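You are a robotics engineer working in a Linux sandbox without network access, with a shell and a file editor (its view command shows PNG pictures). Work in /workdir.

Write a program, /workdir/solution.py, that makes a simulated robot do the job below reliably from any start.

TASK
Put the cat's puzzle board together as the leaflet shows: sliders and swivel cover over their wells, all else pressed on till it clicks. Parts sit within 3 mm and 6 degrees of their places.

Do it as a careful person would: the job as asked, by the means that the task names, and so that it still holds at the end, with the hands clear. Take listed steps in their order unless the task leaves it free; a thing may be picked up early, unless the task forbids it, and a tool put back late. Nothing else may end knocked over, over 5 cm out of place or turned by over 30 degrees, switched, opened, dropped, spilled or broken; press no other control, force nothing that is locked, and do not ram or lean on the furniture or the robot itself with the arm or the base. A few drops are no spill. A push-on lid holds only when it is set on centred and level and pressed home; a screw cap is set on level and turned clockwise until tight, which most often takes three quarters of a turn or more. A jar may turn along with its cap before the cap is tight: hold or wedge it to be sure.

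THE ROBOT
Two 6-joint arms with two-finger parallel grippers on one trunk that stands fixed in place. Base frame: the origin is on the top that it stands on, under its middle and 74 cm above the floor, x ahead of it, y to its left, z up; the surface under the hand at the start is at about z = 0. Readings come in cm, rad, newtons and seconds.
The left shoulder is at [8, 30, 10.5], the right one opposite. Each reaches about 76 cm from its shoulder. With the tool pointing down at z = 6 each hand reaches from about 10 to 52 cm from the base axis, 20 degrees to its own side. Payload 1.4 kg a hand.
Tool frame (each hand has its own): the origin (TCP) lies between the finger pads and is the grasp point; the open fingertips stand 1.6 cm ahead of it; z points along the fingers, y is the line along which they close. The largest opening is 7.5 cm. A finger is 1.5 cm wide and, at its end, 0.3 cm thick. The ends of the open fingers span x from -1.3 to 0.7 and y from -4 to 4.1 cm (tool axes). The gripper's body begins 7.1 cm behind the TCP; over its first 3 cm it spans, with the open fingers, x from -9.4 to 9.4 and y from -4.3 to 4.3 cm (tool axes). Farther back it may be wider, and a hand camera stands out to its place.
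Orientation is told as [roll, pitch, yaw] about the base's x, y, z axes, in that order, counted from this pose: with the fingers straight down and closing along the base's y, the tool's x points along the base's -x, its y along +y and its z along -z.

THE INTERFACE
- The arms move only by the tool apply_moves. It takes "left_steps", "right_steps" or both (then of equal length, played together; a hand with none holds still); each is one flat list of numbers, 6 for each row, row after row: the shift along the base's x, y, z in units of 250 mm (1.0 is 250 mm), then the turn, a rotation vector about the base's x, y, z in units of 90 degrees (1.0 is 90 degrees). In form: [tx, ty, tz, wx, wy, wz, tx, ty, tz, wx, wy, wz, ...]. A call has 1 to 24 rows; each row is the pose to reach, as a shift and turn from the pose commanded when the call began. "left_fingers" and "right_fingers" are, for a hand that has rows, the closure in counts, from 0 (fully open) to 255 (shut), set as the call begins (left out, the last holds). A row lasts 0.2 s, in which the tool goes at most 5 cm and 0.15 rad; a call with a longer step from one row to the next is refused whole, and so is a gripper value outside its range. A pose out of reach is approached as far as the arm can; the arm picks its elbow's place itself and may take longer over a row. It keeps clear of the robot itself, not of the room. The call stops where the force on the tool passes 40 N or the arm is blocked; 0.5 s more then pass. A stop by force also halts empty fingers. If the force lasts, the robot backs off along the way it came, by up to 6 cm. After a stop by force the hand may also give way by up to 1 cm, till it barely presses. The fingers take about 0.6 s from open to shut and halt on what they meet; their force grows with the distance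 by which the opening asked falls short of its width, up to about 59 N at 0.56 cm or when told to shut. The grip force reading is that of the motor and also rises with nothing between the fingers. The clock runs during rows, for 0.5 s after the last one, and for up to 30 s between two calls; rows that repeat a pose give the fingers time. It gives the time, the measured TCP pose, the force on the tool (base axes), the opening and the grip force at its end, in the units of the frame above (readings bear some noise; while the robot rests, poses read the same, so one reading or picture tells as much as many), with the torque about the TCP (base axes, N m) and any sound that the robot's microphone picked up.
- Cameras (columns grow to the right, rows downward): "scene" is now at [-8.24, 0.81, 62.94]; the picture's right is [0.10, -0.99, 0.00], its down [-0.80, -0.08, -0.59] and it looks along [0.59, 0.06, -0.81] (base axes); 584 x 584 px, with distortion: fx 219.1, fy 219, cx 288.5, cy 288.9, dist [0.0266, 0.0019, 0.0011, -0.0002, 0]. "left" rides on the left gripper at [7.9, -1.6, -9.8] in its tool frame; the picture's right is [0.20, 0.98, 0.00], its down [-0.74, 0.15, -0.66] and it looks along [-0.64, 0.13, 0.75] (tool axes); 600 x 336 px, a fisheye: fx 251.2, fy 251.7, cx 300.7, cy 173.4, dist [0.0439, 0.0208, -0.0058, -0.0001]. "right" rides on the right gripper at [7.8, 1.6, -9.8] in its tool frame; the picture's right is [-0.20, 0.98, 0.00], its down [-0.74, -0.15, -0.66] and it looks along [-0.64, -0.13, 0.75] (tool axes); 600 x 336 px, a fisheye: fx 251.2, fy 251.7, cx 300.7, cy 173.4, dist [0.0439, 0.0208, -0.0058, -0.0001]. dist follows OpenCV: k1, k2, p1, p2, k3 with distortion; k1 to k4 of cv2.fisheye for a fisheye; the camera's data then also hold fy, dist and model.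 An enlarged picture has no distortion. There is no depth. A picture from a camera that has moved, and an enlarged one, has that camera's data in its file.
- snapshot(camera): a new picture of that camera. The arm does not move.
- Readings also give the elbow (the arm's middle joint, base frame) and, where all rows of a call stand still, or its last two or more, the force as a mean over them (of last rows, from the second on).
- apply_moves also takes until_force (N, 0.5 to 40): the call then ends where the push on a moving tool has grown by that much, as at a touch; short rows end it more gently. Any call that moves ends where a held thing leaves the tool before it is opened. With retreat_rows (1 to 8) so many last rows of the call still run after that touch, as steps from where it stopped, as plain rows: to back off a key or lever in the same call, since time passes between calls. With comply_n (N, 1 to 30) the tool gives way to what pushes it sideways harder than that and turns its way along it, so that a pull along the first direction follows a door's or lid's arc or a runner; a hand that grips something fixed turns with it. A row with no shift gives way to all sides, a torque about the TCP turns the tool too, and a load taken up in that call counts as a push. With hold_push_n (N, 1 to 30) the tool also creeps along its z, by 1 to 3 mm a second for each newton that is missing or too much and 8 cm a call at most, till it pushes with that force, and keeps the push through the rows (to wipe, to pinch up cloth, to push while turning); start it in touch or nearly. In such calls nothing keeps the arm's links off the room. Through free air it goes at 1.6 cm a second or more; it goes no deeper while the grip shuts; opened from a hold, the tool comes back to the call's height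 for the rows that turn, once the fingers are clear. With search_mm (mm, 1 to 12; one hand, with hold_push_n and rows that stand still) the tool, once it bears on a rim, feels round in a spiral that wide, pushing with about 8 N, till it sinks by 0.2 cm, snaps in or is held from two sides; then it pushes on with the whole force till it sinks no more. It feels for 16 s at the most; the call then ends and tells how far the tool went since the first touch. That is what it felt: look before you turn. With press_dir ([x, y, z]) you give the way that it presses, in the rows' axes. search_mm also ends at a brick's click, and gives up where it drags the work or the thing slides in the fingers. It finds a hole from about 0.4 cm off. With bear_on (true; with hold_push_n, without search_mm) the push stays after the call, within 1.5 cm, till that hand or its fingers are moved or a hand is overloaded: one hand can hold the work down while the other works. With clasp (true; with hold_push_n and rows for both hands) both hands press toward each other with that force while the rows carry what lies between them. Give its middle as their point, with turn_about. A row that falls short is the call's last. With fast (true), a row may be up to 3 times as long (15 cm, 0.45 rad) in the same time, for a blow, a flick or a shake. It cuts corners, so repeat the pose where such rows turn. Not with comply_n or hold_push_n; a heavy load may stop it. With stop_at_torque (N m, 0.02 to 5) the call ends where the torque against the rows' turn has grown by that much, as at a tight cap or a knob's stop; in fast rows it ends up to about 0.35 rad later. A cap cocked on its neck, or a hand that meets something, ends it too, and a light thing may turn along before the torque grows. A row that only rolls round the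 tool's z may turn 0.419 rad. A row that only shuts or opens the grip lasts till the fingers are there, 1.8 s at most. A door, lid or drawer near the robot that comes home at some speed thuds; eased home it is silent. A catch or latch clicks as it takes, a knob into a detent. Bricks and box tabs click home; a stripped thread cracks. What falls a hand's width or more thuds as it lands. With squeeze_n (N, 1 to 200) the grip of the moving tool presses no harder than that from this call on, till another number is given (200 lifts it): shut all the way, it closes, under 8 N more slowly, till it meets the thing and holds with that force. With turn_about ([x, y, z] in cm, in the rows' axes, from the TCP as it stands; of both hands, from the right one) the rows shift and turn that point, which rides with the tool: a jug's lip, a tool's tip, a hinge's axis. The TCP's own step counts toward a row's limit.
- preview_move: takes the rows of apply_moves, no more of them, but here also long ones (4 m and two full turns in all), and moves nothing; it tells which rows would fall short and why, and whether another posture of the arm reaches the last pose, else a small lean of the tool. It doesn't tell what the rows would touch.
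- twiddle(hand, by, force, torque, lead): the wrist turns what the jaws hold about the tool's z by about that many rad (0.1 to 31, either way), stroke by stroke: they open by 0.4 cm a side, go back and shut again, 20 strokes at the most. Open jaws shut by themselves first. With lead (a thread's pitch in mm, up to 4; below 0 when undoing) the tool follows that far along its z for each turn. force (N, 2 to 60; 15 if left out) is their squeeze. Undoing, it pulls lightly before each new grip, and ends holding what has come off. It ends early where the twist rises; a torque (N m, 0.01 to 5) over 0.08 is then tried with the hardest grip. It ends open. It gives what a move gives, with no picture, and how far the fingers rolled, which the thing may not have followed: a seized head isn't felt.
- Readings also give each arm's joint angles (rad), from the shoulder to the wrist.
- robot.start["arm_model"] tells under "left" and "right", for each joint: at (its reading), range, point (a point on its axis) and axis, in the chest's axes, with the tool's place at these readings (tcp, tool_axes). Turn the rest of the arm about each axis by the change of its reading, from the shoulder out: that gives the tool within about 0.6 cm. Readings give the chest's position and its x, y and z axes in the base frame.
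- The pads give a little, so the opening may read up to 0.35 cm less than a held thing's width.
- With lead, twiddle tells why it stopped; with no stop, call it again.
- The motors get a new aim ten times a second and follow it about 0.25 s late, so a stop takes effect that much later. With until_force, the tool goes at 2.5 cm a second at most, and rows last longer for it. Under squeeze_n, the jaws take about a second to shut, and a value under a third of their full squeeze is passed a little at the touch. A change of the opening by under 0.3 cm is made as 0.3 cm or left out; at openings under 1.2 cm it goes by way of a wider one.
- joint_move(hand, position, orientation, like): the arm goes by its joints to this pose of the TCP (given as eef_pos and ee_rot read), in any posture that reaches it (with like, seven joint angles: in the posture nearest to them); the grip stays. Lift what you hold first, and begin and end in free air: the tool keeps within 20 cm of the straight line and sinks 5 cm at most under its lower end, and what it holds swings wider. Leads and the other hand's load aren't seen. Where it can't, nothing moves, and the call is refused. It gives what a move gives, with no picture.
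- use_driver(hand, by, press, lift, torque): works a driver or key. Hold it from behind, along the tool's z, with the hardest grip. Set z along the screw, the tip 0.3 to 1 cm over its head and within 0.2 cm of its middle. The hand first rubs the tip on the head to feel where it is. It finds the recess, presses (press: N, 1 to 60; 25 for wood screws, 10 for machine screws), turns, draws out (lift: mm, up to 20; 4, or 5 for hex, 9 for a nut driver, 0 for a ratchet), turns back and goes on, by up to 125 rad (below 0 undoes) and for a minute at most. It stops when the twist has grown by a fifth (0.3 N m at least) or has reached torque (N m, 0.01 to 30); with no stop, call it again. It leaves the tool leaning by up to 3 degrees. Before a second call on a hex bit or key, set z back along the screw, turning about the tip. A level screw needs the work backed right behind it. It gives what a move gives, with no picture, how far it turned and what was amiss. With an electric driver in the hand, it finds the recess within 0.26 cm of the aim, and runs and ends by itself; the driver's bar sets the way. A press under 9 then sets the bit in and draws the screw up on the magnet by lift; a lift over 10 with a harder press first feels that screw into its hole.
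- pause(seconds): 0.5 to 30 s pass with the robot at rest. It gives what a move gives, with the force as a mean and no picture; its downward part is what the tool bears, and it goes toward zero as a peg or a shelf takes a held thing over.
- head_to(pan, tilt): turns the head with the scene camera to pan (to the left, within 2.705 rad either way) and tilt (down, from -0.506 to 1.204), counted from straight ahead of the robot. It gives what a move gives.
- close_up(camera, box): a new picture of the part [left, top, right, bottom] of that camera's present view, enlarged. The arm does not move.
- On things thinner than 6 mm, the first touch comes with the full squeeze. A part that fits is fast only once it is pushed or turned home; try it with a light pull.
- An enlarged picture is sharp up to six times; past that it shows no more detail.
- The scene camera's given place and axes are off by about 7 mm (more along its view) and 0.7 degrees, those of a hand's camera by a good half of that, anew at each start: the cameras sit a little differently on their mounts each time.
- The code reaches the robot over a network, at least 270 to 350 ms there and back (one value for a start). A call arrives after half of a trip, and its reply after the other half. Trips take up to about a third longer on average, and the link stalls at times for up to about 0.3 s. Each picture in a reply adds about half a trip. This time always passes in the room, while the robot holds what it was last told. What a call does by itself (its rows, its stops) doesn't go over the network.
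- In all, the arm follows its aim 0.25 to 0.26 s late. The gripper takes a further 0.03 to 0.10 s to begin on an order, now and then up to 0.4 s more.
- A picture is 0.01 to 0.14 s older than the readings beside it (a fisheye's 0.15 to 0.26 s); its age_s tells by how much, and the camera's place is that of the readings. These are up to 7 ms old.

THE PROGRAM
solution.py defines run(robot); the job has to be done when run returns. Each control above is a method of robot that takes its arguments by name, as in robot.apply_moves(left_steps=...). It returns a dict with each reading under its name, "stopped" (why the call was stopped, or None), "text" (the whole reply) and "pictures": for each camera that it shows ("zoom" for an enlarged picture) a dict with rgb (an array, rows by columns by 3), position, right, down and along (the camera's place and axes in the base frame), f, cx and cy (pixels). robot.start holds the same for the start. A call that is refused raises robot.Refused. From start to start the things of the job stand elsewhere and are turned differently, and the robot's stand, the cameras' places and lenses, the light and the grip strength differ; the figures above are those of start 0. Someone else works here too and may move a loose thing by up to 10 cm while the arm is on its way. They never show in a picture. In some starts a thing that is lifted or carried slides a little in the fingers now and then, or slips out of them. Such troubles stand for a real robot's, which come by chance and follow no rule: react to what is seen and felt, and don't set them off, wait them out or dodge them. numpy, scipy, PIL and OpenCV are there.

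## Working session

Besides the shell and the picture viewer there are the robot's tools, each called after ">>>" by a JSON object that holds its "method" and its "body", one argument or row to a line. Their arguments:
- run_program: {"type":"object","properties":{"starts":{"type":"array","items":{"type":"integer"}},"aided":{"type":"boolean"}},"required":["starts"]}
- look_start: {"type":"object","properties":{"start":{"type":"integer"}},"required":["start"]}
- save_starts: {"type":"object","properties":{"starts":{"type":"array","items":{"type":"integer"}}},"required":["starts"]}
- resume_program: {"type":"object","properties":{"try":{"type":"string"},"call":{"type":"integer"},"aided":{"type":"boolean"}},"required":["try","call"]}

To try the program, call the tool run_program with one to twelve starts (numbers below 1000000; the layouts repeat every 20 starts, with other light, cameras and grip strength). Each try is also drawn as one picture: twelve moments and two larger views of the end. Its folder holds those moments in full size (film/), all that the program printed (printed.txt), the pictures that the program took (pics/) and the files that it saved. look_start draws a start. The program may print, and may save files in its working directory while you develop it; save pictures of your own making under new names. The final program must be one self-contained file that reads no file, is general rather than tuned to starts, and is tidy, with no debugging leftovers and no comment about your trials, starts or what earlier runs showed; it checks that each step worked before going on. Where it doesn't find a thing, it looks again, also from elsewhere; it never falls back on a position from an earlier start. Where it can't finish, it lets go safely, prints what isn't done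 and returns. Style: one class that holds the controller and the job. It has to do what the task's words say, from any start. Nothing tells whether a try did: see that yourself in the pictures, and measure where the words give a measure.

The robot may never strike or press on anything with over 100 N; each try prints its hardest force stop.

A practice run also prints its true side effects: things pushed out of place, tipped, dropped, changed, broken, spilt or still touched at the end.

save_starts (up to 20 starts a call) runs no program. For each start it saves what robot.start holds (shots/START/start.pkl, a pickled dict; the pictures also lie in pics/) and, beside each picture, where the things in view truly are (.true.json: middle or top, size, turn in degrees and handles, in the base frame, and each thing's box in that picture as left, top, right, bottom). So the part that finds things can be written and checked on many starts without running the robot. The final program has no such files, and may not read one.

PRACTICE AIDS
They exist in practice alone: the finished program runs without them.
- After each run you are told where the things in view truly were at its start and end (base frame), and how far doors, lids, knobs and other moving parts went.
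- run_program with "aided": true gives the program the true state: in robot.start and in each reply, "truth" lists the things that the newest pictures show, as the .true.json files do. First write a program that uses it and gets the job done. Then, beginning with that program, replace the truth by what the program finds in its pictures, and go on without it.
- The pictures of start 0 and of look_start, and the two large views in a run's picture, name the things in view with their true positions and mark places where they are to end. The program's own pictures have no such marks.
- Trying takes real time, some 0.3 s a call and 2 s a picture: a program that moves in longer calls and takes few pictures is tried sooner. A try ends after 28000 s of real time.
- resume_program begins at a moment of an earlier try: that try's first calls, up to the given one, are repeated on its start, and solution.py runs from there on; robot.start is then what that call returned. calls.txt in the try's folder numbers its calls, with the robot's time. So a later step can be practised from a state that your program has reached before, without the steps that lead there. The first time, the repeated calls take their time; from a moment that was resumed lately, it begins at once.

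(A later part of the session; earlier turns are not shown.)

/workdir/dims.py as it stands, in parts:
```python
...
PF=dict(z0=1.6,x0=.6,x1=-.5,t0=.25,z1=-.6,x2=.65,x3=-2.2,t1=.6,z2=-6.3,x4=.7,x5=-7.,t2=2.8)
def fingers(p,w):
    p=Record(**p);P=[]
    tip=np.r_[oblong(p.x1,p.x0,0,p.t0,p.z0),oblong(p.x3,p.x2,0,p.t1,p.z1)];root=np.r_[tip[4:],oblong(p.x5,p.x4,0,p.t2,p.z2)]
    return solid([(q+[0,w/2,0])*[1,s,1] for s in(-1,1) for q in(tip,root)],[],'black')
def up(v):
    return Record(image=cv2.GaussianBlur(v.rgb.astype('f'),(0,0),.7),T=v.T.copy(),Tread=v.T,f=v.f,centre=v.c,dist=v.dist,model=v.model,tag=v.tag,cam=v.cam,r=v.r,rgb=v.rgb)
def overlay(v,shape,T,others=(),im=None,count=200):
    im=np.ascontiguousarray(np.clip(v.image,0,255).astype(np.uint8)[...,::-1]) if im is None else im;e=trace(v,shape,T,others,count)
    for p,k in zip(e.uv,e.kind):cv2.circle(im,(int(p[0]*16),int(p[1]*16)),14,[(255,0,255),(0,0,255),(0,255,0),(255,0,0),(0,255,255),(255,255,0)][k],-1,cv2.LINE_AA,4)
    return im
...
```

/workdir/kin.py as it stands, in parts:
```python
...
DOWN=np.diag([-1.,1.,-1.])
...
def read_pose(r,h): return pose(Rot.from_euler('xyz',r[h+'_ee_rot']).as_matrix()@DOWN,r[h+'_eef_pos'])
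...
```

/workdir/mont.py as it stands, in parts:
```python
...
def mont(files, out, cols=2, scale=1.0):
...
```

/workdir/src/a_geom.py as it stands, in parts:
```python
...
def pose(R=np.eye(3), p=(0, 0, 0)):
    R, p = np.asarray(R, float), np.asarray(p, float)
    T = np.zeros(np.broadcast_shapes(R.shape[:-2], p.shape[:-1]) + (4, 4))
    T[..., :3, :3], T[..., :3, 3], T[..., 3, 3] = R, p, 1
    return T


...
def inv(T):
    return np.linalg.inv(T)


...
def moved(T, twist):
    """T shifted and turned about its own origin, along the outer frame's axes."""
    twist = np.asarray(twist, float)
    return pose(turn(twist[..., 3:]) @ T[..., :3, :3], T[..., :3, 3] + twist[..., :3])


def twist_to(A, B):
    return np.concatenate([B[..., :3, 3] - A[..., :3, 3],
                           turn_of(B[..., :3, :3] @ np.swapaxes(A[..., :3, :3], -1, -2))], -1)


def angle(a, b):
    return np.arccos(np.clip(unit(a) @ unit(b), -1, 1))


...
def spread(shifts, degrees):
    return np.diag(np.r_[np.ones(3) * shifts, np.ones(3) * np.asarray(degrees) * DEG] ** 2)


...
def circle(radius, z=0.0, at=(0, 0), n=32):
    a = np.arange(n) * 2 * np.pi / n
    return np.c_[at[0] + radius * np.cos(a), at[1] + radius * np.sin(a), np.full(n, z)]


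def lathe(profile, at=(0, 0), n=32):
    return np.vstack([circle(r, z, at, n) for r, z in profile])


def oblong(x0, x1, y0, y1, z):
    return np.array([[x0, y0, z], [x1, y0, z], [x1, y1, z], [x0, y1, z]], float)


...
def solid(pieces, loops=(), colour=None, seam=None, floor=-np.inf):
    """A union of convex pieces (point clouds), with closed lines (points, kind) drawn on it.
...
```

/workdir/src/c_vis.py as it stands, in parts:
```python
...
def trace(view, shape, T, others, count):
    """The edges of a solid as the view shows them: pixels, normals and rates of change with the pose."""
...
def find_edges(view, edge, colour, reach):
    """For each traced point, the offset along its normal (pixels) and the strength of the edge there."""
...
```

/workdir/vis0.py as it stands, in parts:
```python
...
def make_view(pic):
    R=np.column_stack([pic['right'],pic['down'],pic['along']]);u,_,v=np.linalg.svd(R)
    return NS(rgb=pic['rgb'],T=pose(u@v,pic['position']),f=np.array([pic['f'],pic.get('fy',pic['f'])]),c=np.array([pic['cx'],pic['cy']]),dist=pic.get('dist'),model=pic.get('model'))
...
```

```bash
cd /workdir && cat > t2.py <<'E'
import pickle
from mont import mont
from dims import *
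V=pickle.load(open('V6.pkl','rb'))
ims=[]
for v in V:
    if 'fingers' in v.tag or ('base' in v.tag and len(ims)%5==0):
        w=v.r[v.cam+'_gripper_width'];print(v.tag,w)
        v.T=v.Tread
        ims.append(overlay(v,fingers(PF,w),v.tool,count=300))
mont(ims[:5],'v/a.png',3,1.0)
E
python3 t2.py; cat mont.py
```

```text
snap right base 7.49
zoom right fingers 3.69
zoom right fingers 1.61
zoom right fingers 0.0
zoom right fingers 7.49
snap left base 7.49
zoom left fingers 3.69
zoom left fingers 1.61
zoom left fingers 0.0
zoom left fingers 7.49
import sys, cv2, numpy as np
def mont(files, out, cols=2, scale=1.0):
    ims=[cv2.imread(f) if isinstance(f,str) else f for f in files]
    ims=[cv2.resize(i,None,fx=scale,fy=scale,interpolation=cv2.INTER_CUBIC if scale>1 else cv2.INTER_AREA) if scale!=1 else i for i in ims]
    h=max(i.shape[0] for i in ims); w=max(i.shape[1] for i in ims)
    rows=(len(ims)+cols-1)//cols
    M=np.zeros((rows*h,cols*w,3),np.uint8)
    for k,i in enumerate(ims):
        M[(k//cols)*h:(k//cols)*h+i.shape[0],(k%cols)*w:(k%cols)*w+i.shape[1]]=i
    cv2.imwrite(out,M)
if __name__=='__main__':
    mont(sys.argv[4:],sys.argv[1],int(sys.argv[2]),float(sys.argv[3]))
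```

View /workdir/v/a.png

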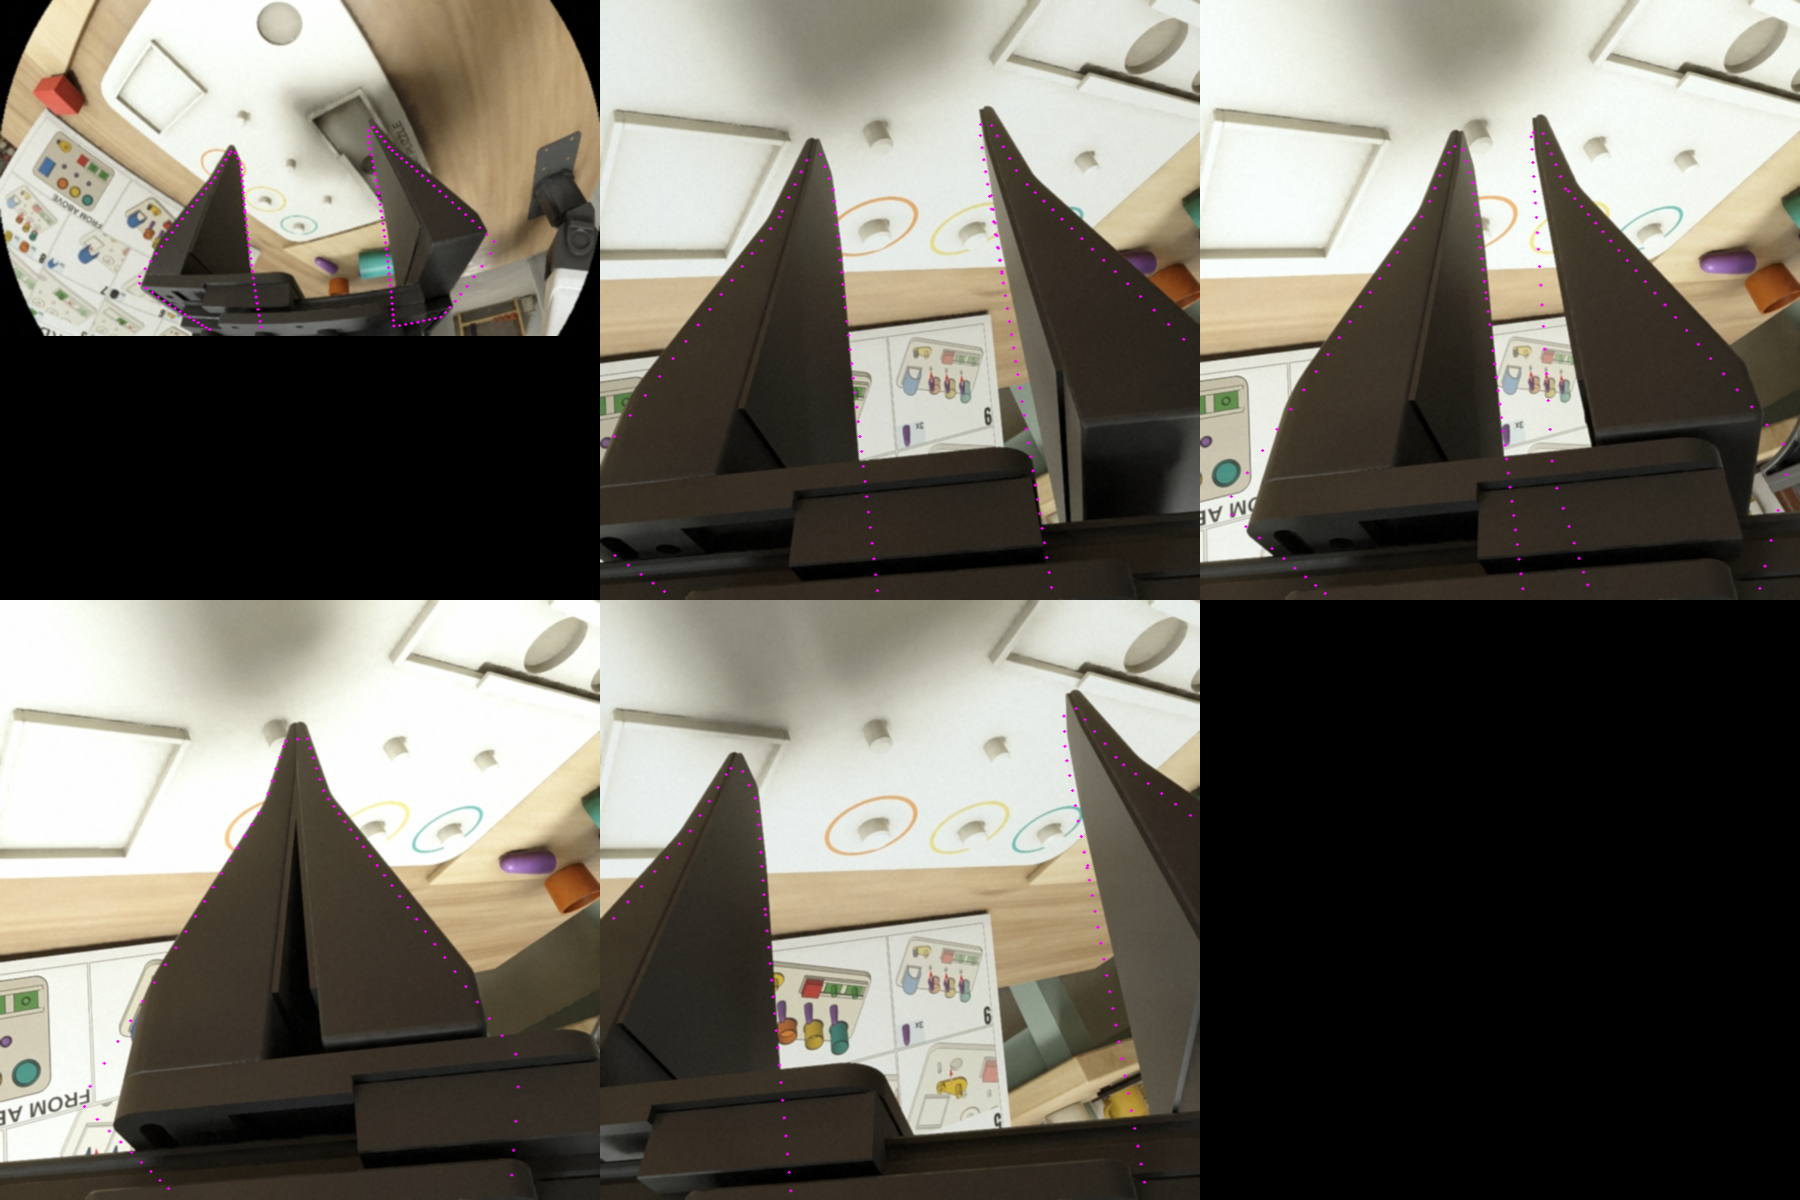

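```bash
cd /workdir && cat > fin.py <<'E'
import pickle,vis0
from mont import mont
from dims import *
np.set_printoptions(precision=2,suppress=True,linewidth=170)
PF=dict(z0=1.6,x0=.6,x1=0.,i0=0.,t0=.25,z1=-.4,x2=.7,x3=-1.5,i1=.05,t1=.7,z2=-4.5,x4=.7,x5=-4.5,i2=.25,t2=2.6)
def fingers(p,w):
    p=Record(**p)
    tip=np.r_[oblong(p.x1,p.x0,p.i0,p.t0,p.z0),oblong(p.x3,p.x2,p.i1,p.t1,p.z1)];root=np.r_[tip[4:],oblong(p.x5,p.x4,p.i2,p.t2,p.z2)]
    return solid([(q+[0,w/2,0])*[1,s,1] for s in(-1,1) for q in(tip,root)],[],'black',None)
def tr2(v,sh,T,count=500,zmin=-3.6):
    e=trace(v,sh,T,(),count);k=e.P[:,2]>zmin
    return Record(**{a:(b[k] if a not in('share','source') else b) for a,b in vars(e).items()}),[s[k] for s in e.source]
items=[]
V=pickle.load(open('V6.pkl','rb'))
for h in('right','left'):
    vs=[]
    for v in V:
        if v.cam==h and 'fingers' in v.tag:
            v.T=inv(v.tool)@v.Tread;v.w=v.r[h+'_gripper_width'];vs.append(v)
    items.append(Record(views=vs,x=np.zeros(6),h=h))
for s in range(20):
    st=pickle.load(open(f'shots/{s}/start.pkl','rb'))
    for h in('right','left'):
        v=vis0.make_view(st['pictures'][h]);v.tag=v.cam=h;v.r=st;v=up(v);v.T=inv(vis0.read_pose(st,h))@v.T;v.w=7.5
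        items.append(Record(views=[v],x=np.zeros(6),h=h))
for it in items:
    for v in it.views:v.T0=v.T.copy()
keys=[k for k in PF if k not in('z0','i0','z2')];p0=dict(PF);n=len(keys)
for rnd,win in enumerate((.8,.8,.6,.5,.4,.3,.3,.2,.15,.1,.1,.1)):
    N=n+6*len(items);H=np.zeros((N,N));g=np.zeros(N);res=[]
    for m,it in enumerate(items):
        for v in it.views:
            v.T=moved(v.T0,it.x);sh=fingers(PF,v.w);dV=np.stack([(fingers({**PF,k:PF[k]+1e-3},v.w).points-sh.points)/1e-3 for k in keys],-1)
            e,(i,j,b)=tr2(v,sh,np.eye(4))
            off,st=find_edges(v,e,'black',np.clip(win*e.scale,1.5,45))
            dP=dV[i]*b[...,None]+dV[j]*(1-b[...,None]);Jp=np.einsum('ni,nij->nj',e.normal,e.rate)[:,:3]
            Jf=np.zeros((len(off),N));Jf[:,:n]=np.einsum('nj,njk->nk',Jp,dP)*(rnd>1);Jf[:,n+6*m:n+6*m+6]=-np.c_[Jp,np.cross(e.P-v.T[:3,3],Jp)]
            noise=np.hypot(.3,.015*e.scale);w=st*(st>.15)/noise**2/(1+(off/np.maximum(2*noise,.3*win*e.scale))**2)**2*.2;H+=Jf.T@(Jf*w[:,None]);g+=Jf.T@(w*off);res+=list(off[st>.15]/e.scale[st>.15])
        s=slice(n+6*m,n+6*m+6);ic=np.linalg.inv(spread(.25,.3));H[s,s]+=ic;g[s]-=ic@it.x
    H[:n,:n]+=np.eye(n)/.5**2;g[:n]-=np.array([PF[k]-p0[k] for k in keys])/.5**2
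    d=np.linalg.solve(H,g)
    for k,x in zip(keys,d):PF[k]+=x
    for m,it in enumerate(items):it.x+=d[n+6*m:n+6*m+6]
    print({k:round(float(x),2) for k,x in PF.items()},'res %.3f'%np.median(np.abs(res)))
Xs=np.array([it.x for it in items])*[1,1,1,57.3,57.3,57.3]
print(Xs[:2],Xs[14:16]);print(Xs[2::2].mean(0),Xs[2::2].std(0),Xs[3::2].mean(0),Xs[3::2].std(0))
ims=[overlay(v,fingers(PF,v.w),np.eye(4),count=400) for v in items[0].views+items[1].views[:2]]
mont(ims,'v/a.png',3,1.0)
pickle.dump(PF,open('PF.pkl','wb'))
E
time OMP_NUM_THREADS=1 python3 fin.py
```

```text
{'z0': 1.6, 'x0': 0.6, 'x1': 0.0, 'i0': 0.0, 't0': 0.25, 'z1': -0.4, 'x2': 0.7, 'x3': -1.5, 'i1': 0.05, 't1': 0.7, 'z2': -4.5, 'x4': 0.7, 'x5': -4.5, 'i2': 0.25, 't2': 2.6} res 0.297
{'z0': 1.6, 'x0': 0.6, 'x1': 0.0, 'i0': 0.0, 't0': 0.25, 'z1': -0.4, 'x2': 0.7, 'x3': -1.5, 'i1': 0.05, 't1': 0.7, 'z2': -4.5, 'x4': 0.7, 'x5': -4.5, 'i2': 0.25, 't2': 2.6} res 0.130
{'z0': 1.6, 'x0': 0.65, 'x1': -0.17, 'i0': 0.0, 't0': 0.28, 'z1': -0.19, 'x2': 0.5, 'x3': -2.07, 'i1': 0.06, 't1': 0.62, 'z2': -4.5, 'x4': 0.42, 'x5': -6.1, 'i2': 0.39, 't2': 2.4} res 0.075
{'z0': 1.6, 'x0': 0.69, 'x1': -0.38, 'i0': 0.0, 't0': 0.29, 'z1': -0.19, 'x2': 0.54, 'x3': -2.18, 'i1': 0.06, 't1': 0.61, 'z2': -4.5, 'x4': 0.47, 'x5': -6.43, 'i2': 0.42, 't2': 2.36} res 0.029
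{'z0': 1.6, 'x0': 0.69, 'x1': -0.48, 'i0': 0.0, 't0': 0.29, 'z1': -0.34, 'x2': 0.57, 'x3': -2.29, 'i1': 0.06, 't1': 0.63, 'z2': -4.5, 'x4': 0.52, 'x5': -6.41, 'i2': 0.41, 't2': 2.3} res 0.017
{'z0': 1.6, 'x0': 0.68, 'x1': -0.5, 'i0': 0.0, 't0': 0.28, 'z1': -0.48, 'x2': 0.6, 'x3': -2.34, 'i1': 0.05, 't1': 0.63, 'z2': -4.5, 'x4': 0.57, 'x5': -6.36, 'i2': 0.4, 't2': 2.24} res 0.015
{'z0': 1.6, 'x0': 0.69, 'x1': -0.51, 'i0': 0.0, 't0': 0.28, 'z1': -0.57, 'x2': 0.62, 'x3': -2.38, 'i1': 0.04, 't1': 0.64, 'z2': -4.5, 'x4': 0.6, 'x5': -6.33, 'i2': 0.39, 't2': 2.21} res 0.013
{'z0': 1.6, 'x0': 0.68, 'x1': -0.51, 'i0': 0.0, 't0': 0.27, 'z1': -0.69, 'x2': 0.64, 'x3': -2.43, 'i1': 0.03, 't1': 0.65, 'z2': -4.5, 'x4': 0.65, 'x5': -6.17, 'i2': 0.35, 't2': 2.14} res 0.012
{'z0': 1.6, 'x0': 0.67, 'x1': -0.52, 'i0': 0.0, 't0': 0.27, 'z1': -0.75, 'x2': 0.64, 'x3': -2.47, 'i1': 0.03, 't1': 0.65, 'z2': -4.5, 'x4': 0.69, 'x5': -6.07, 'i2': 0.32, 't2': 2.09} res 0.011
{'z0': 1.6, 'x0': 0.66, 'x1': -0.53, 'i0': 0.0, 't0': 0.27, 'z1': -0.79, 'x2': 0.63, 'x3': -2.52, 'i1': 0.03, 't1': 0.67, 'z2': -4.5, 'x4': 0.7, 'x5': -6.07, 'i2': 0.32, 't2': 2.08} res 0.010
{'z0': 1.6, 'x0': 0.65, 'x1': -0.54, 'i0': 0.0, 't0': 0.27, 'z1': -0.83, 'x2': 0.63, 'x3': -2.57, 'i1': 0.04, 't1': 0.69, 'z2': -4.5, 'x4': 0.69, 'x5': -6.07, 'i2': 0.32, 't2': 2.08} res 0.009
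{'z0': 1.6, 'x0': 0.65, 'x1': -0.55, 'i0': 0.0, 't0': 0.27, 'z1': -0.85, 'x2': 0.62, 'x3': -2.61, 'i1': 0.04, 't1': 0.7, 'z2': -4.5, 'x4': 0.69, 'x5': -6.08, 'i2': 0.32, 't2': 2.09} res 0.009
[[-0.23 -0.06 -0.2   0.01 -0.11  0.2 ]
 [ 0.28  0.05 -0.56 -0.36  0.01 -0.  ]] [[-0.26 -0.12 -0.13 -0.12 -0.09  0.12]
 [ 0.37  0.05 -0.72 -0.27 -0.02  0.04]]
[-0.04  0.09  0.01 -0.05 -0.03 -0.03] [0.38 0.19 0.39 0.13 0.09 0.11] [ 0.08  0.06  0.06 -0.07  0.01 -0.04] [0.32 0.21 0.36 0.14 0.1  0.14]
real	0m5.557s
user	0m5.302s
sys	0m0.252s
```

View /workdir/v/a.png

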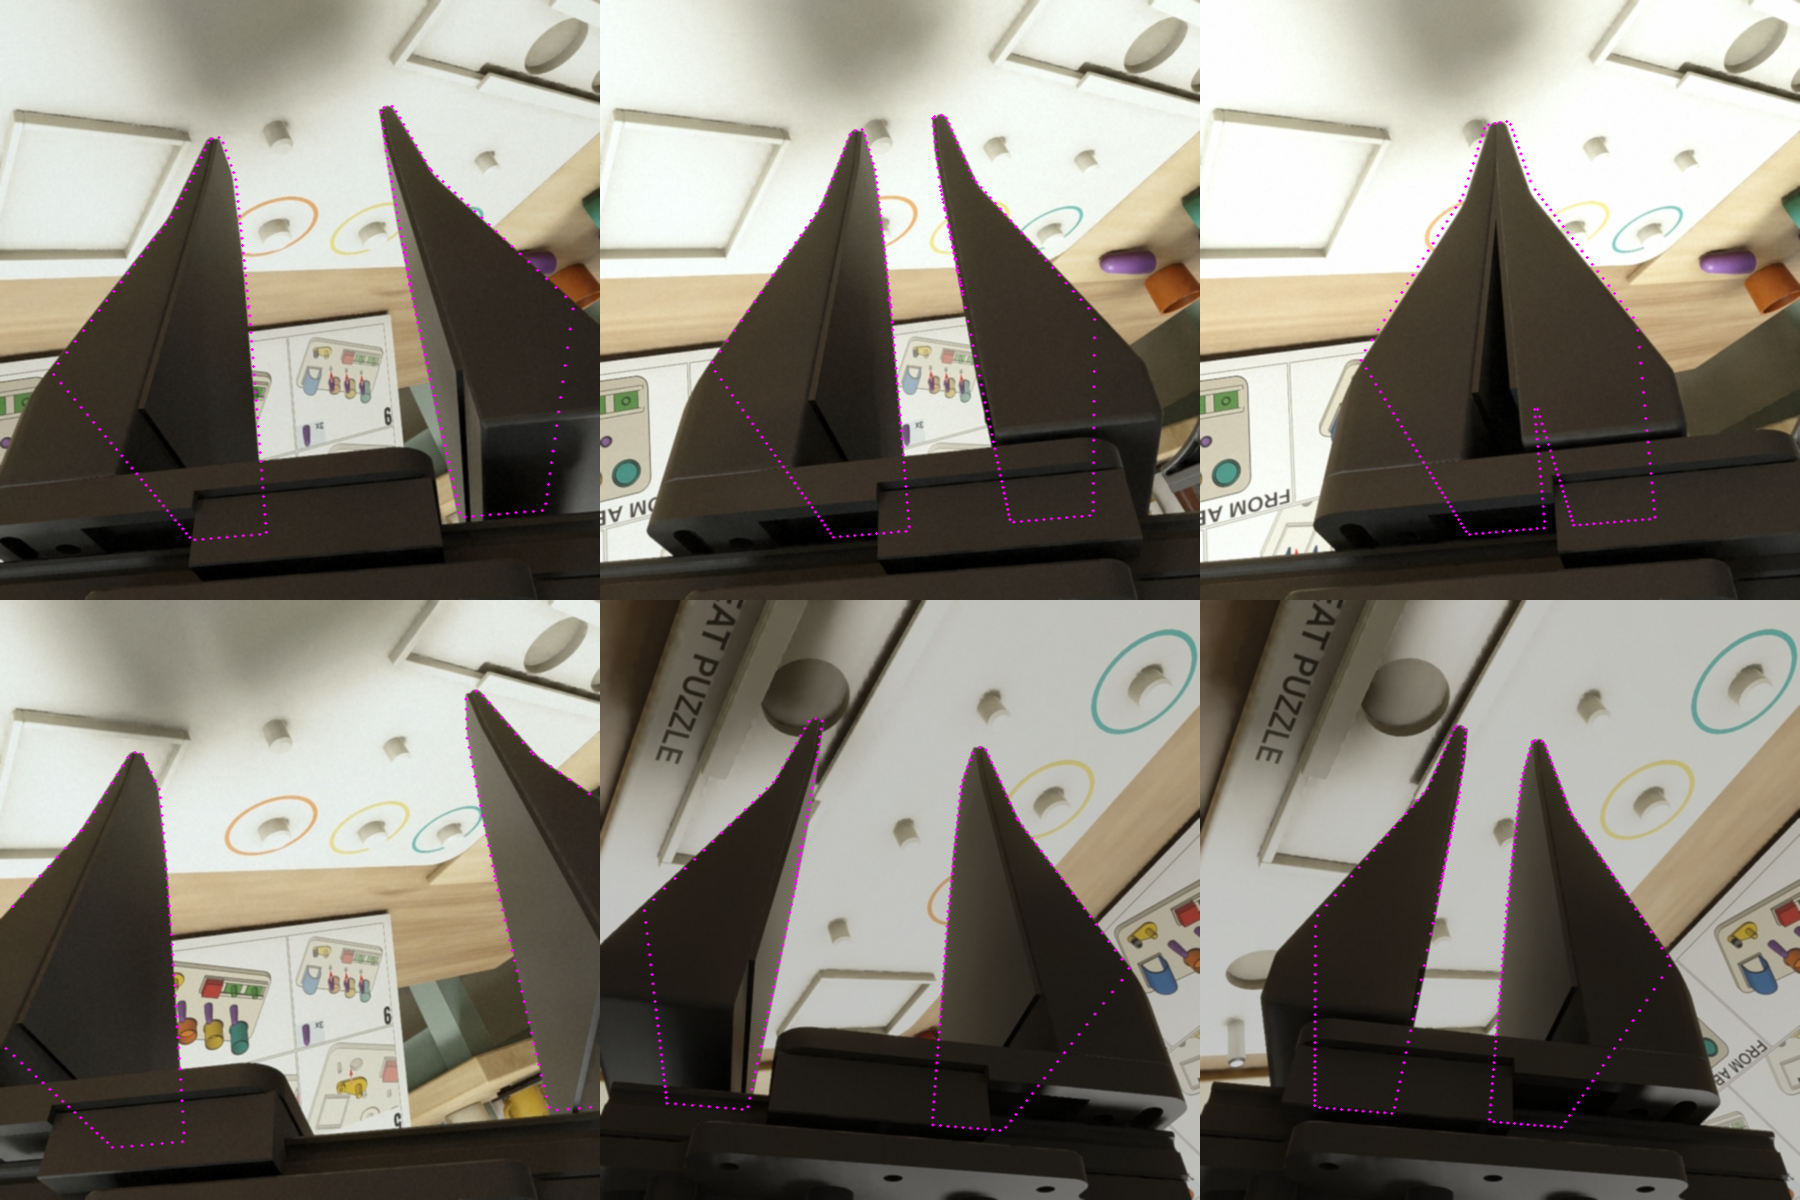

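```bash
cd /workdir && python3 -c "
import pickle,pprint,numpy as np
st=pickle.load(open('shots/3/start.pkl','rb'))
pprint.pprint(st['arm_model'],width=170);print(st['left_joint angles'],st['left_eef_pos'],st['left_ee_rot'],st['chest position'],st['chest axes']);print(st.keys());print({k:v for k,v in st['pictures']['scene'].items() if k!='rgb'})
for s in range(20):
    st=pickle.load(open(f'shots/{s}/start.pkl','rb'));m=st['arm_model']['left'];print(s,m['point'][0],m['point'][6],m['tcp'],m['at'],st['chest position'],st['head pan, tilt'],st['pictures']['scene']['f'])
"
```

```text
{'left': {'at': [0.00367, 0.43529, 0.0, 1.26327, 1.44199, 1.568, 0.00716],
          'axis': [[0.0, 0.0, -1.0], [0.0037, 1.0, 0.0], [0.0, 0.0, 0.0], [0.0037, 1.0, 0.0], [0.0037, 1.0, 0.0], [1.0, -0.0037, 0.0012], [-0.0012, 0.0028, 1.0]],
          'point': [[6.0, 30.0, -4.09], [8.0, 29.99, 0.0], [8.0, 29.99, 0.0], [19.13, 29.95, 23.94], [44.2, 29.85, 26.77], [48.15, 29.84, 19.38], [44.21, 29.85, 15.84]],
          'range': [[-2.58309, 3.01942], [-1.53589, 2.05949], [0.0, 0.0], [0.03491, 3.05433], [-1.53589, 1.53589], [0.03491, 3.10669], [-2.05949, 2.05949]],
          'slides': [False, False, False, False, False, False, False],
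          'tcp': [39.82, 29.8, 2.74],
          'tool_axes': [[-1.0, -0.0034, -0.0011], [-0.0034, 1.0, -0.0028], [0.0012, -0.0028, -1.0]]},
 'right': {'at': [0.00506, 0.43337, 0.0, 1.27287, 1.42803, 1.56957, 0.00628],
           'axis': [[0.0, 0.0, 1.0], [-0.005, 1.0, 0.0], [0.0, 0.0, 0.0], [-0.005, 1.0, 0.0], [-0.005, 1.0, 0.0], [-1.0, -0.005, -0.0073], [0.0073, 0.0012, -1.0]],
           'point': [[6.0, -30.0, -4.09],
                     [8.0, -29.99, 0.0],
                     [8.0, -29.99, 0.0],
                     [19.09, -29.93, 23.96],
                     [44.17, -29.8, 26.6],
                     [48.17, -29.79, 19.23],
                     [44.25, -29.8, 15.67]],
           'range': [[-2.58309, 3.01942], [-1.53589, 2.05949], [0.0, 0.0], [0.03491, 3.05433], [-1.53589, 1.53589], [0.03491, 3.10669], [-2.05949, 2.05949]],
           'slides': [False, False, False, False, False, False, False],
           'tcp': [39.95, -29.78, 2.54],
           'tool_axes': [[-1.0, 0.0012, -0.0073], [0.0012, 1.0, 0.0012], [0.0073, 0.0012, -1.0]]}}
[0.003, 0.435, 0.0, 1.264, 1.442, 1.567, 0.007] [39.83, 29.81, 13.24] [-0.004, -0.002, 0.004] [0.0, 0.01, 10.51] [[1.0, 0.0, 0.0], [0.0, 1.0, 0.0], [0.0, 0.0, 1.0]]
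dict_keys(['stopped', 'text', 't', 'left_eef_pos', 'left_ee_rot', 'left_force', 'left_moment', 'left_gripper_width', 'left_grasp_force', 'left_joint angles', 'left_elbow', 'right_eef_pos', 'right_ee_rot', 'right_force', 'right_moment', 'right_gripper_width', 'right_grasp_force', 'right_joint angles', 'right_elbow', 'chest position', 'chest axes', 'head pan, tilt', 'pictures', 'arm_model'])
{'position': array([-8.12, -0.62, 63.07]), 'right': array([-0.0784, -0.9969,  0.    ]), 'down': array([-0.7962,  0.0626, -0.6018]), 'along': array([ 0.5999, -0.0472, -0.7987]), 'f': 233.1, 'cx': 288.5, 'cy': 288.9, 'fy': 233.0, 'dist': array([ 0.0266,  0.0019,  0.0011, -0.0002,  0.    ]), 'model': 'radial', 'age_s': 0.017}
0 [6.0, 30.0, -4.09] [44.22, 29.85, 15.73] [39.87, 29.8, 2.61] [0.00367, 0.43424, 0.0, 1.26938, 1.43466, 1.56765, 0.00524] [0.01, 0.0, 10.5] [0.105, 0.941] 219.1
1 [6.0, 30.0, -4.09] [44.22, 29.81, 15.73] [39.88, 29.76, 2.61] [0.00489, 0.43337, 0.0, 1.27025, 1.43326, 1.56818, 0.00663] [-0.01, -0.01, 10.5] [0.093, 0.972] 257.9
2 [6.0, 30.0, -4.09] [44.24, 29.84, 15.75] [39.88, 29.79, 2.64] [0.00384, 0.43563, 0.0, 1.26641, 1.43693, 1.56748, 0.00576] [0.01, -0.01, 10.49] [0.099, 1.086] 283.7
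3 [6.0, 30.0, -4.09] [44.21, 29.85, 15.84] [39.82, 29.8, 2.74] [0.00367, 0.43529, 0.0, 1.26327, 1.44199, 1.568, 0.00716] [0.0, 0.01, 10.51] [-0.079, 0.925] 233.1
4 [6.0, 30.0, -4.09] [28.16, 49.55, 15.9] [23.71, 49.62, 2.82] [-0.72187, 0.08814, 0.0, 1.7017, 1.35088, 1.5783, -0.72012] [0.01, -0.01, 10.51] [0.124, 0.944] 214.4
5 [6.0, 30.0, -4.09] [44.2, 29.83, 15.73] [39.78, 29.78, 2.64] [0.00419, 0.43529, 0.0, 1.26763, 1.4399, 1.568, 0.00646] [-0.0, -0.01, 10.5] [-0.066, 0.948] 221.3
6 [6.0, 30.0, -4.09] [44.27, 29.81, 14.6] [39.93, 29.77, 1.47] [0.00471, 0.4311, 0.0, 1.31877, 1.38649, 1.56835, 0.00611] [0.0, -0.01, 10.5] [-0.073, 0.967] 215.1
7 [6.0, 30.0, -4.09] [44.27, 29.82, 14.64] [39.95, 29.77, 1.51] [0.00436, 0.43127, 0.0, 1.31685, 1.38771, 1.56731, 0.00541] [-0.01, -0.01, 10.51] [0.187, 1.007] 271.3
8 [6.0, 30.0, -4.09] [25.91, 51.14, 14.91] [21.44, 51.19, 1.83] [-0.81437, 0.06929, 0.0, 1.76156, 1.31179, 1.5776, -0.81437] [-0.0, -0.01, 10.51] [0.215, 1.049] 288.5
9 [6.0, 30.0, -4.09] [44.23, 29.85, 15.84] [39.83, 29.82, 2.74] [0.00384, 0.43633, 0.0, 1.26187, 1.44286, 1.56957, 0.00716] [-0.0, -0.0, 10.5] [0.105, 0.841] 276.0
10 [6.0, 30.0, -4.09] [44.25, 29.84, 14.23] [39.92, 29.77, 1.11] [0.00367, 0.4297, 0.0, 1.33518, 1.37131, 1.56608, 0.00489] [-0.01, 0.0, 10.5] [-0.12, 1.035] 258.3
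11 [6.0, 30.0, -4.09] [44.15, 29.83, 15.78] [39.72, 29.79, 2.69] [0.00419, 0.43424, 0.0, 1.26711, 1.44286, 1.56818, 0.00681] [0.0, -0.01, 10.5] [-0.073, 0.944] 224.0
12 [6.0, 30.0, -4.09] [44.24, 29.81, 15.8] [39.88, 29.78, 2.69] [0.00489, 0.43511, 0.0, 1.26484, 1.43798, 1.56905, 0.00628] [-0.01, -0.0, 10.5] [-0.098, 0.976] 239.1
13 [6.0, 30.0, -4.09] [44.23, 29.83, 14.8] [39.9, 29.79, 1.67] [0.00401, 0.4304, 0.0, 1.31196, 1.39434, 1.56783, 0.00524] [-0.01, 0.0, 10.49] [-0.091, 0.93] 267.2
14 [6.0, 30.0, -4.09] [44.21, 29.84, 15.77] [39.79, 29.8, 2.67] [0.00401, 0.43581, 0.0, 1.26536, 1.44164, 1.56853, 0.00541] [0.02, -0.01, 10.48] [0.045, 1.023] 255.7
15 [6.0, 30.0, -4.09] [44.24, 29.83, 14.73] [39.88, 29.79, 1.62] [0.00419, 0.4311, 0.0, 1.31336, 1.39365, 1.56835, 0.00524] [-0.0, -0.0, 10.48] [0.007, 0.974] 238.5
16 [6.0, 30.0, -4.09] [44.15, 29.86, 15.73] [39.7, 29.79, 2.64] [0.00332, 0.43441, 0.0, 1.26903, 1.44182, 1.56678, 0.00611] [-0.0, -0.0, 10.5] [-0.049, 0.881] 259.4
17 [6.0, 30.0, -4.09] [44.16, 29.85, 15.86] [39.73, 29.8, 2.77] [0.00384, 0.43476, 0.0, 1.26309, 1.44601, 1.568, 0.00611] [0.03, 0.0, 10.49] [0.009, 1.08] 225.8
18 [6.0, 30.0, -4.09] [44.22, 29.84, 15.7] [39.82, 29.77, 2.61] [0.00384, 0.43563, 0.0, 1.26816, 1.43798, 1.56678, 0.00681] [-0.02, 0.0, 10.51] [-0.138, 1.023] 226.1
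19 [6.0, 30.0, -4.09] [44.23, 29.82, 15.46] [39.88, 29.79, 2.35] [0.00454, 0.43354, 0.0, 1.2809, 1.42384, 1.5687, 0.00593] [0.02, 0.01, 10.49] [0.04, 0.846] 265.7
```

```bash
cd /workdir && cat > src/b_shapes.py <<'E'


# ---------------------------------------------------------------- the things

BOARD_TOP, BASE_TOP, TRACK, BAY = 0.8, 1.8, -6.8, -0.85
WELLS, PIN, FRAME = ((-12.8, TRACK), (-6.8, TRACK), (9.2, -7.2)), (13.8, -7.2), (11.7, 5.2)
POT_STUDS = [(u, 7.2) for u in (-12.5, -5.5, 1.5)]
PEG_STUDS = [(u, 0.4) for u in (-9.0, -2.0, 5.0)]


def base_shape():
    """The base, about the middle of its top face: x runs to the robot's right, y away from it."""
    corner = np.sign(circle(1, n=24) + np.roll(circle(1, n=24), -1, 0)) * [14.5, 9, 0]
    slab = np.vstack([np.vstack([corner + circle(2.5 - d, z, n=24), corner + np.roll(circle(2.5 - d, z, n=24), -1, 0)])
                      for d, z in ((0.17, 0), (0.05, -0.05), (0, -0.17), (0, -BASE_TOP))])
    track = [box(-15.97, 1.87, 2.27, 2.64, 0, 0.55), box(-15.97, -3.19, 1.76, 2.64, 0.55, 0.8)]
    track += [b * [1, -1, 1] for b in track] + [box(x, x + 0.37, -2.64, 2.64, 0, 0.55) for x in (-15.97, 1.5)]
    frame = [box(2.88, 3.16, -4.11, 4.11, 0, 0.55), box(-3.16, 3.16, 3.83, 4.11, 0, 0.55)]
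    frame += [b * [-1, -1, 1] for b in frame]
    walls = [b + [0, TRACK, 0] for b in track] + [b + [*FRAME, 0] for b in frame]
    studs = [lathe([(r, 0), (r, h - 0.12), (r - 0.12, h)], at, 20)
             for r, h, places in ((0.79, 1.05, POT_STUDS), (0.48, 1.16, PEG_STUDS), (0.38, 2.2, [PIN])) for at in places]
    loops = [(b[4:], LIGHT) for b in walls] + [(circle(2.47, 0, at, 48), RING) for at in POT_STUDS]
    return solid([slab] + walls + studs, loops + [(circle(1.58, 0, at), HOLE) for at in WELLS], "white", DARK, -0.4)


def knob(z, at=(0, 0)):
    return lathe([(0.8, z), (0.8, 2.74), (0.54, 3.0)], at)


def slider_shape():
    plate = box(-2.2, 2.2, -2.2, 2.2, 0, 0.31)
    return solid([plate, knob(0.31)], [(plate[4:], LIGHT), (circle(0.8, 2.74), LIGHT)], "green", DARK)


def cover_shape():
    top, at = np.vstack([circle(2.28, 0.45, (-4.6, 0), 48), circle(1.05, 0.45)]), (-4.6, 0)
    return solid([np.vstack([top, top * [1, 1, 0]]), knob(0.45, at), lathe([(1.05, 0.45), (1.05, 1.16)])],
                 [(circle(0.43, 1.16), HOLE), (circle(1.05, 1.16), LIGHT), (circle(0.8, 2.74, at), LIGHT)],
                 "yellow", DARK)


def block_shape():
    block = box(-2.2, 2.2, -2.2, 2.2, 0, 2.2)
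    return solid([block], [(block[4:], CREASE)], "red")


def tunnel_shape():
    arch = [np.vstack([[r, 0], circle(r)[:17, :2] + [0, 2.6], [-r, 0]]) for r in (2.8, 2.45)]
    staves = [np.vstack([arch[0][a:b + 1], arch[1][[a, b]]]) for a, b in zip((0, 1, 5, 9, 13, 17), (1, 5, 9, 13, 17, 18))]
    return solid([np.vstack([np.insert(s, 1, y, 1) for y in (-3.75, 3.75)]) for s in staves], [], "blue")


def pot_shape(colour, height):
    return solid([lathe([(2.05, 0), (2.13, 0.08), (2.33, height)], n=48)],
                 [(circle(2.33, height, n=48), LIGHT), (circle(2.08, height, n=48), HOLE), (circle(0.85), HOLE)], colour)


def peg_shape():
    return solid([lathe([(1.02, 0), (0.73, 4.5), (0.53, 4.95), (0.13, 5.2)])], [(circle(0.54), HOLE)], "purple")


def cap_shape():
    return solid([lathe([(1.04, 0), (1.04, 1.67), (0.8, 2.0)])], [], "black")


def finger_shape(opening, whole=True):
    """Both fingers in the tool's frame, whole or as far back as their outline is simple."""
    cuts = [oblong(-0.55, 0.65, 0, 0.27, 1.6), oblong(-2.6, 0.62, 0.04, 0.7, -0.85),
            oblong(-6.1, 0.69, 0.32, 2.09, -4.5), oblong(-7.5, 0.7, 0.35, 2.9, -7.1)][:3 + whole]
    return solid([(np.vstack(pair) + [0, opening / 2, 0]) * [1, side, 1]
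                  for side in (-1, 1) for pair in zip(cuts, cuts[1:])], [], "black")


BASE = base_shape()
BOARD = solid([box(-12, 12, -10, 10, -BOARD_TOP, 0)], [], "wood")
LEAFLET = solid([np.vstack([oblong(0, 19.3, -21, 21, 0), oblong(9.6, 9.7, -21, 21, 26.5)])], [], "white")
PALM = solid([box(-9.4, 0.7, -4.3, 4.3, -10.1, -7.1), lathe([(3.6, -10.1), (3.6, -20)], (-4.35, 0), 12)])
E
cat > src/d_arm.py <<'E'


# ---------------------------------------------------------------- arms

def about(axis, angles):
    """Rotations by the angles about a coordinate axis."""
    K = np.cross(np.eye(3), axis)
    angles = np.asarray(angles, float)[..., None, None]
    return np.eye(3) + np.sin(angles) * K + (1 - np.cos(angles)) * (K @ K)


def build_of(start, hand):
    """An arm's measures. Its joints are counted as: turn, three bends, side tilt, roll."""
    model = start["arm_model"][hand]
    used = [k for k, axis in enumerate(model["axis"]) if any(axis)]
    at, limits, axes = (np.array(model[key])[used] for key in ("at", "range", "axis"))
    points = np.array(model["point"])[used] + start["chest position"]
    upper, fore = np.diff(points[1:4], axis=0)
    along = np.linalg.lstsq(np.c_[axes[4], -axes[5]], points[5] - points[4], rcond=None)[0]
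    wrist = points[4] + along[0] * axes[4]
    side = -np.sign(axes[0, 2])
    limits = (limits - np.array([0, 0, 0, 0, np.pi / 2, 0])[:, None]) * np.array([-side, 1, 1, 1, side, side])[:, None]
    return Record(foot=points[0] * [1, 1, 0], limits=np.sort(limits, 1), side=side,
                  shoulder=(np.linalg.norm((points[1] - points[0])[:2]), points[1, 2]),
                  upper=np.linalg.norm(upper), fore=np.linalg.norm(fore), drop=np.linalg.norm(wrist - points[3]),
                  crook=angle(upper, fore) - at[2],
                  tool=np.array(model["tool_axes"]) @ (np.add(model["tcp"], start["chest position"]) - wrist))


def skeleton(build, q):
    """The shoulder, the elbow, the forearm's end and the wrist."""
    bends = np.stack([q[..., 1], q[..., 1] + q[..., 2] + build.crook, q[..., 1:4].sum(-1)], -1)
    links = np.stack([np.sin(bends), 0 * bends, np.cos(bends)], -1) * [[build.upper], [build.fore], [build.drop]]
    flat = np.cumsum(np.insert(links, 0, [build.shoulder[0], 0, build.shoulder[1]], -2), -2)
    return build.foot + flat @ np.swapaxes(about(Z, q[..., 0]), -1, -2)


def forward(build, q):
    R = about(Z, q[..., 0]) @ about(Y, q[..., 1:4].sum(-1) - np.pi) @ about(X, q[..., 4]) @ about(Z, q[..., 5]) @ DOWN
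    return pose(R, skeleton(build, q)[..., 3, :] + R @ build.tool)


def inverse(build, T):
    """The joint angles for tool poses; out of reach, the elbow's angle falls under its range."""
    wrist = T[..., :3, 3] - T[..., :3, :3] @ build.tool - build.foot
    yaw = np.arctan2(wrist[..., 1], wrist[..., 0])
    R = about(Z, -yaw) @ T[..., :3, :3] @ DOWN
    pitch = np.arctan2(R[..., 0, 2], R[..., 2, 2])
    r = np.hypot(wrist[..., 0], wrist[..., 1]) + build.drop * np.sin(pitch) - build.shoulder[0]
    z = wrist[..., 2] + build.drop * np.cos(pitch) - build.shoulder[1]
    a, b = build.upper, build.fore
    bend = np.arccos(np.clip((r * r + z * z - a * a - b * b) / (2 * a * b), -1, 1))
    lean = np.arctan2(r, z) - np.arctan2(b * np.sin(bend), a + b * np.cos(bend))
    elbow = np.where(bend > 0, bend - build.crook, -1)
    return np.stack([yaw, lean, elbow, np.pi + pitch - lean - elbow, np.arcsin(np.clip(-R[..., 1, 2], -1, 1)),
                     np.arctan2(R[..., 1, 0], R[..., 1, 1])], -1)
E
cat > t3.py <<'E'
for f in ('a_geom','b_shapes','c_vis','d_arm'):exec(open(f'/workdir/src/{f}.py').read())
import pickle,time
np.set_printoptions(precision=3,suppress=True,linewidth=170)
def read(r,h):return pose(Rotation.from_euler('xyz',r[h+'_ee_rot']).as_matrix()@DOWN,r[h+'_eef_pos'])
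st=pickle.load(open('shots/6/start.pkl','rb'));log=pickle.load(open('runs/006_start6/log.pkl','rb'))
for h in('left','right'):
    b=build_of(st,h);print(b);E=[]
    for tag,r,p in log:
        if h+'_eef_pos' not in r:continue
        T=read(r,h);q=inverse(b,T);j=np.array(r[h+'_joint angles'])[[0,1,3,4,5,6]]
        j=(j-[0,0,0,0,np.pi/2,0])*[-b.side,1,1,1,b.side,b.side]
        E.append(np.r_[q-j,twist_to(T,forward(b,q))])
    print(np.abs(E).max(0),np.mean(E,0))
print(build_of(pickle.load(open('shots/8/start.pkl','rb')),'left'))
print(len(BASE.points),[len(p) for p in BASE.planes])
E
python3 t3.py
```

```text
namespace(foot=array([ 6.  , 29.99,  0.  ]), limits=array([[-3.019,  2.583],
       [-1.536,  2.059],
       [ 0.035,  3.054],
       [-1.536,  1.536],
       [-1.536,  1.536],
       [-2.059,  2.059]]), side=np.float64(1.0), shoulder=(np.float64(2.000024999843752), np.float64(10.5)), upper=np.float64(26.404232615245604), fore=np.float64(25.22733438157904), drop=np.float64(7.400254124957877), crook=np.float64(-0.24001337588469407), tool=array([ 4.407, -0.001, 16.638]))
[0.002 0.001 0.003 0.003 0.002 0.003 0.    0.    0.    0.    0.    0.   ] [ 0.    -0.    -0.     0.001 -0.001 -0.     0.     0.    -0.     0.    -0.     0.   ]
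namespace(foot=array([  6.  , -30.01,   0.  ]), limits=array([[-2.583,  3.019],
       [-1.536,  2.059],
       [ 0.035,  3.054],
       [-1.536,  1.536],
       [-1.536,  1.536],
       [-2.059,  2.059]]), side=np.float64(-1.0), shoulder=(np.float64(2.000024999843752), np.float64(10.5)), upper=np.float64(26.39861738803758), fore=np.float64(25.22946888065621), drop=np.float64(7.39408626109169), crook=np.float64(-0.24005729188138103), tool=array([ 4.4  ,  0.003, 16.633]))
[0.002 0.002 0.003 0.003 0.002 0.002 0.    0.    0.    0.    0.    0.   ] [ 0.001 -0.001  0.001 -0.    -0.     0.     0.    -0.    -0.    -0.    -0.    -0.   ]
namespace(foot=array([ 6.  , 29.99,  0.  ]), limits=array([[-3.019,  2.583],
       [-1.536,  2.059],
       [ 0.035,  3.054],
       [-1.536,  1.536],
       [-1.536,  1.536],
       [-2.059,  2.059]]), side=np.float64(1.0), shoulder=(np.float64(1.9948433522459847), np.float64(10.51)), upper=np.float64(26.4036380069111), fore=np.float64(25.22383198485115), drop=np.float64(7.396454029671879), crook=np.float64(-0.24038276113323986), tool=array([ 4.401,  0.002, 16.639]))
972 [86, 6, 6, 6, 6, 6, 6, 6, 6, 6, 6, 42, 42, 42, 42, 42, 42, 42]
```

```bash
cd /workdir && cat > e5.py <<'E'

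import pickle
def read(r,h):return pose(Rotation.from_euler('xyz',r[h+'_ee_rot']).as_matrix()@DOWN,r[h+'_eef_pos'])
def run(robot):
    r=robot.start;B={h:build_of(r,h) for h in('left','right')};kw={}
    for h,b in B.items():
        T0=read(r,h);q0=inverse(b,T0);q1=np.array([b.side*1.8,0.05,1.55,1.42,0,0])
        t=np.linspace(0,1,19)[1:,None];tw=twist_to(T0,forward(b,q0+(q1-q0)*t))
        kw[h+'_steps']=(tw/[25,25,25,np.pi/2,np.pi/2,np.pi/2]).ravel().tolist()
    r=robot.apply_moves(**kw);print(r['text'])
    out=[robot.snapshot(camera='scene')]
    c=out[0]['pictures']['scene']
    def box(y0,y1,x0=9,x1=60):
        d=np.array([[x,y,z] for x in(x0,x1) for y in(y0,y1) for z in(0,5)])-c['position']
        uv=np.c_[c['cx']+c['f']*(d@c['right'])/(d@c['along']),c['cy']+c['f']*(d@c['down'])/(d@c['along'])]
        uv=np.clip(uv,0,584);h=np.ptp(uv,axis=0).max()/2;m=np.clip((uv.min(0)+uv.max(0))/2,h,584-h)
        return [int(x) for x in np.r_[m-h,m+h]]
    for y in((-26,30),(8,60),(-58,-6)):
        print(box(*y));out.append(robot.close_up(camera='scene',box=box(*y)))
    for h in B:out.append(robot.snapshot(camera=h))
    pickle.dump((dict(robot.start),r,out),open('data.pkl','wb'))
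E
cat src/a_geom.py src/d_arm.py e5.py > solution.py
```

```text
(no output)
```

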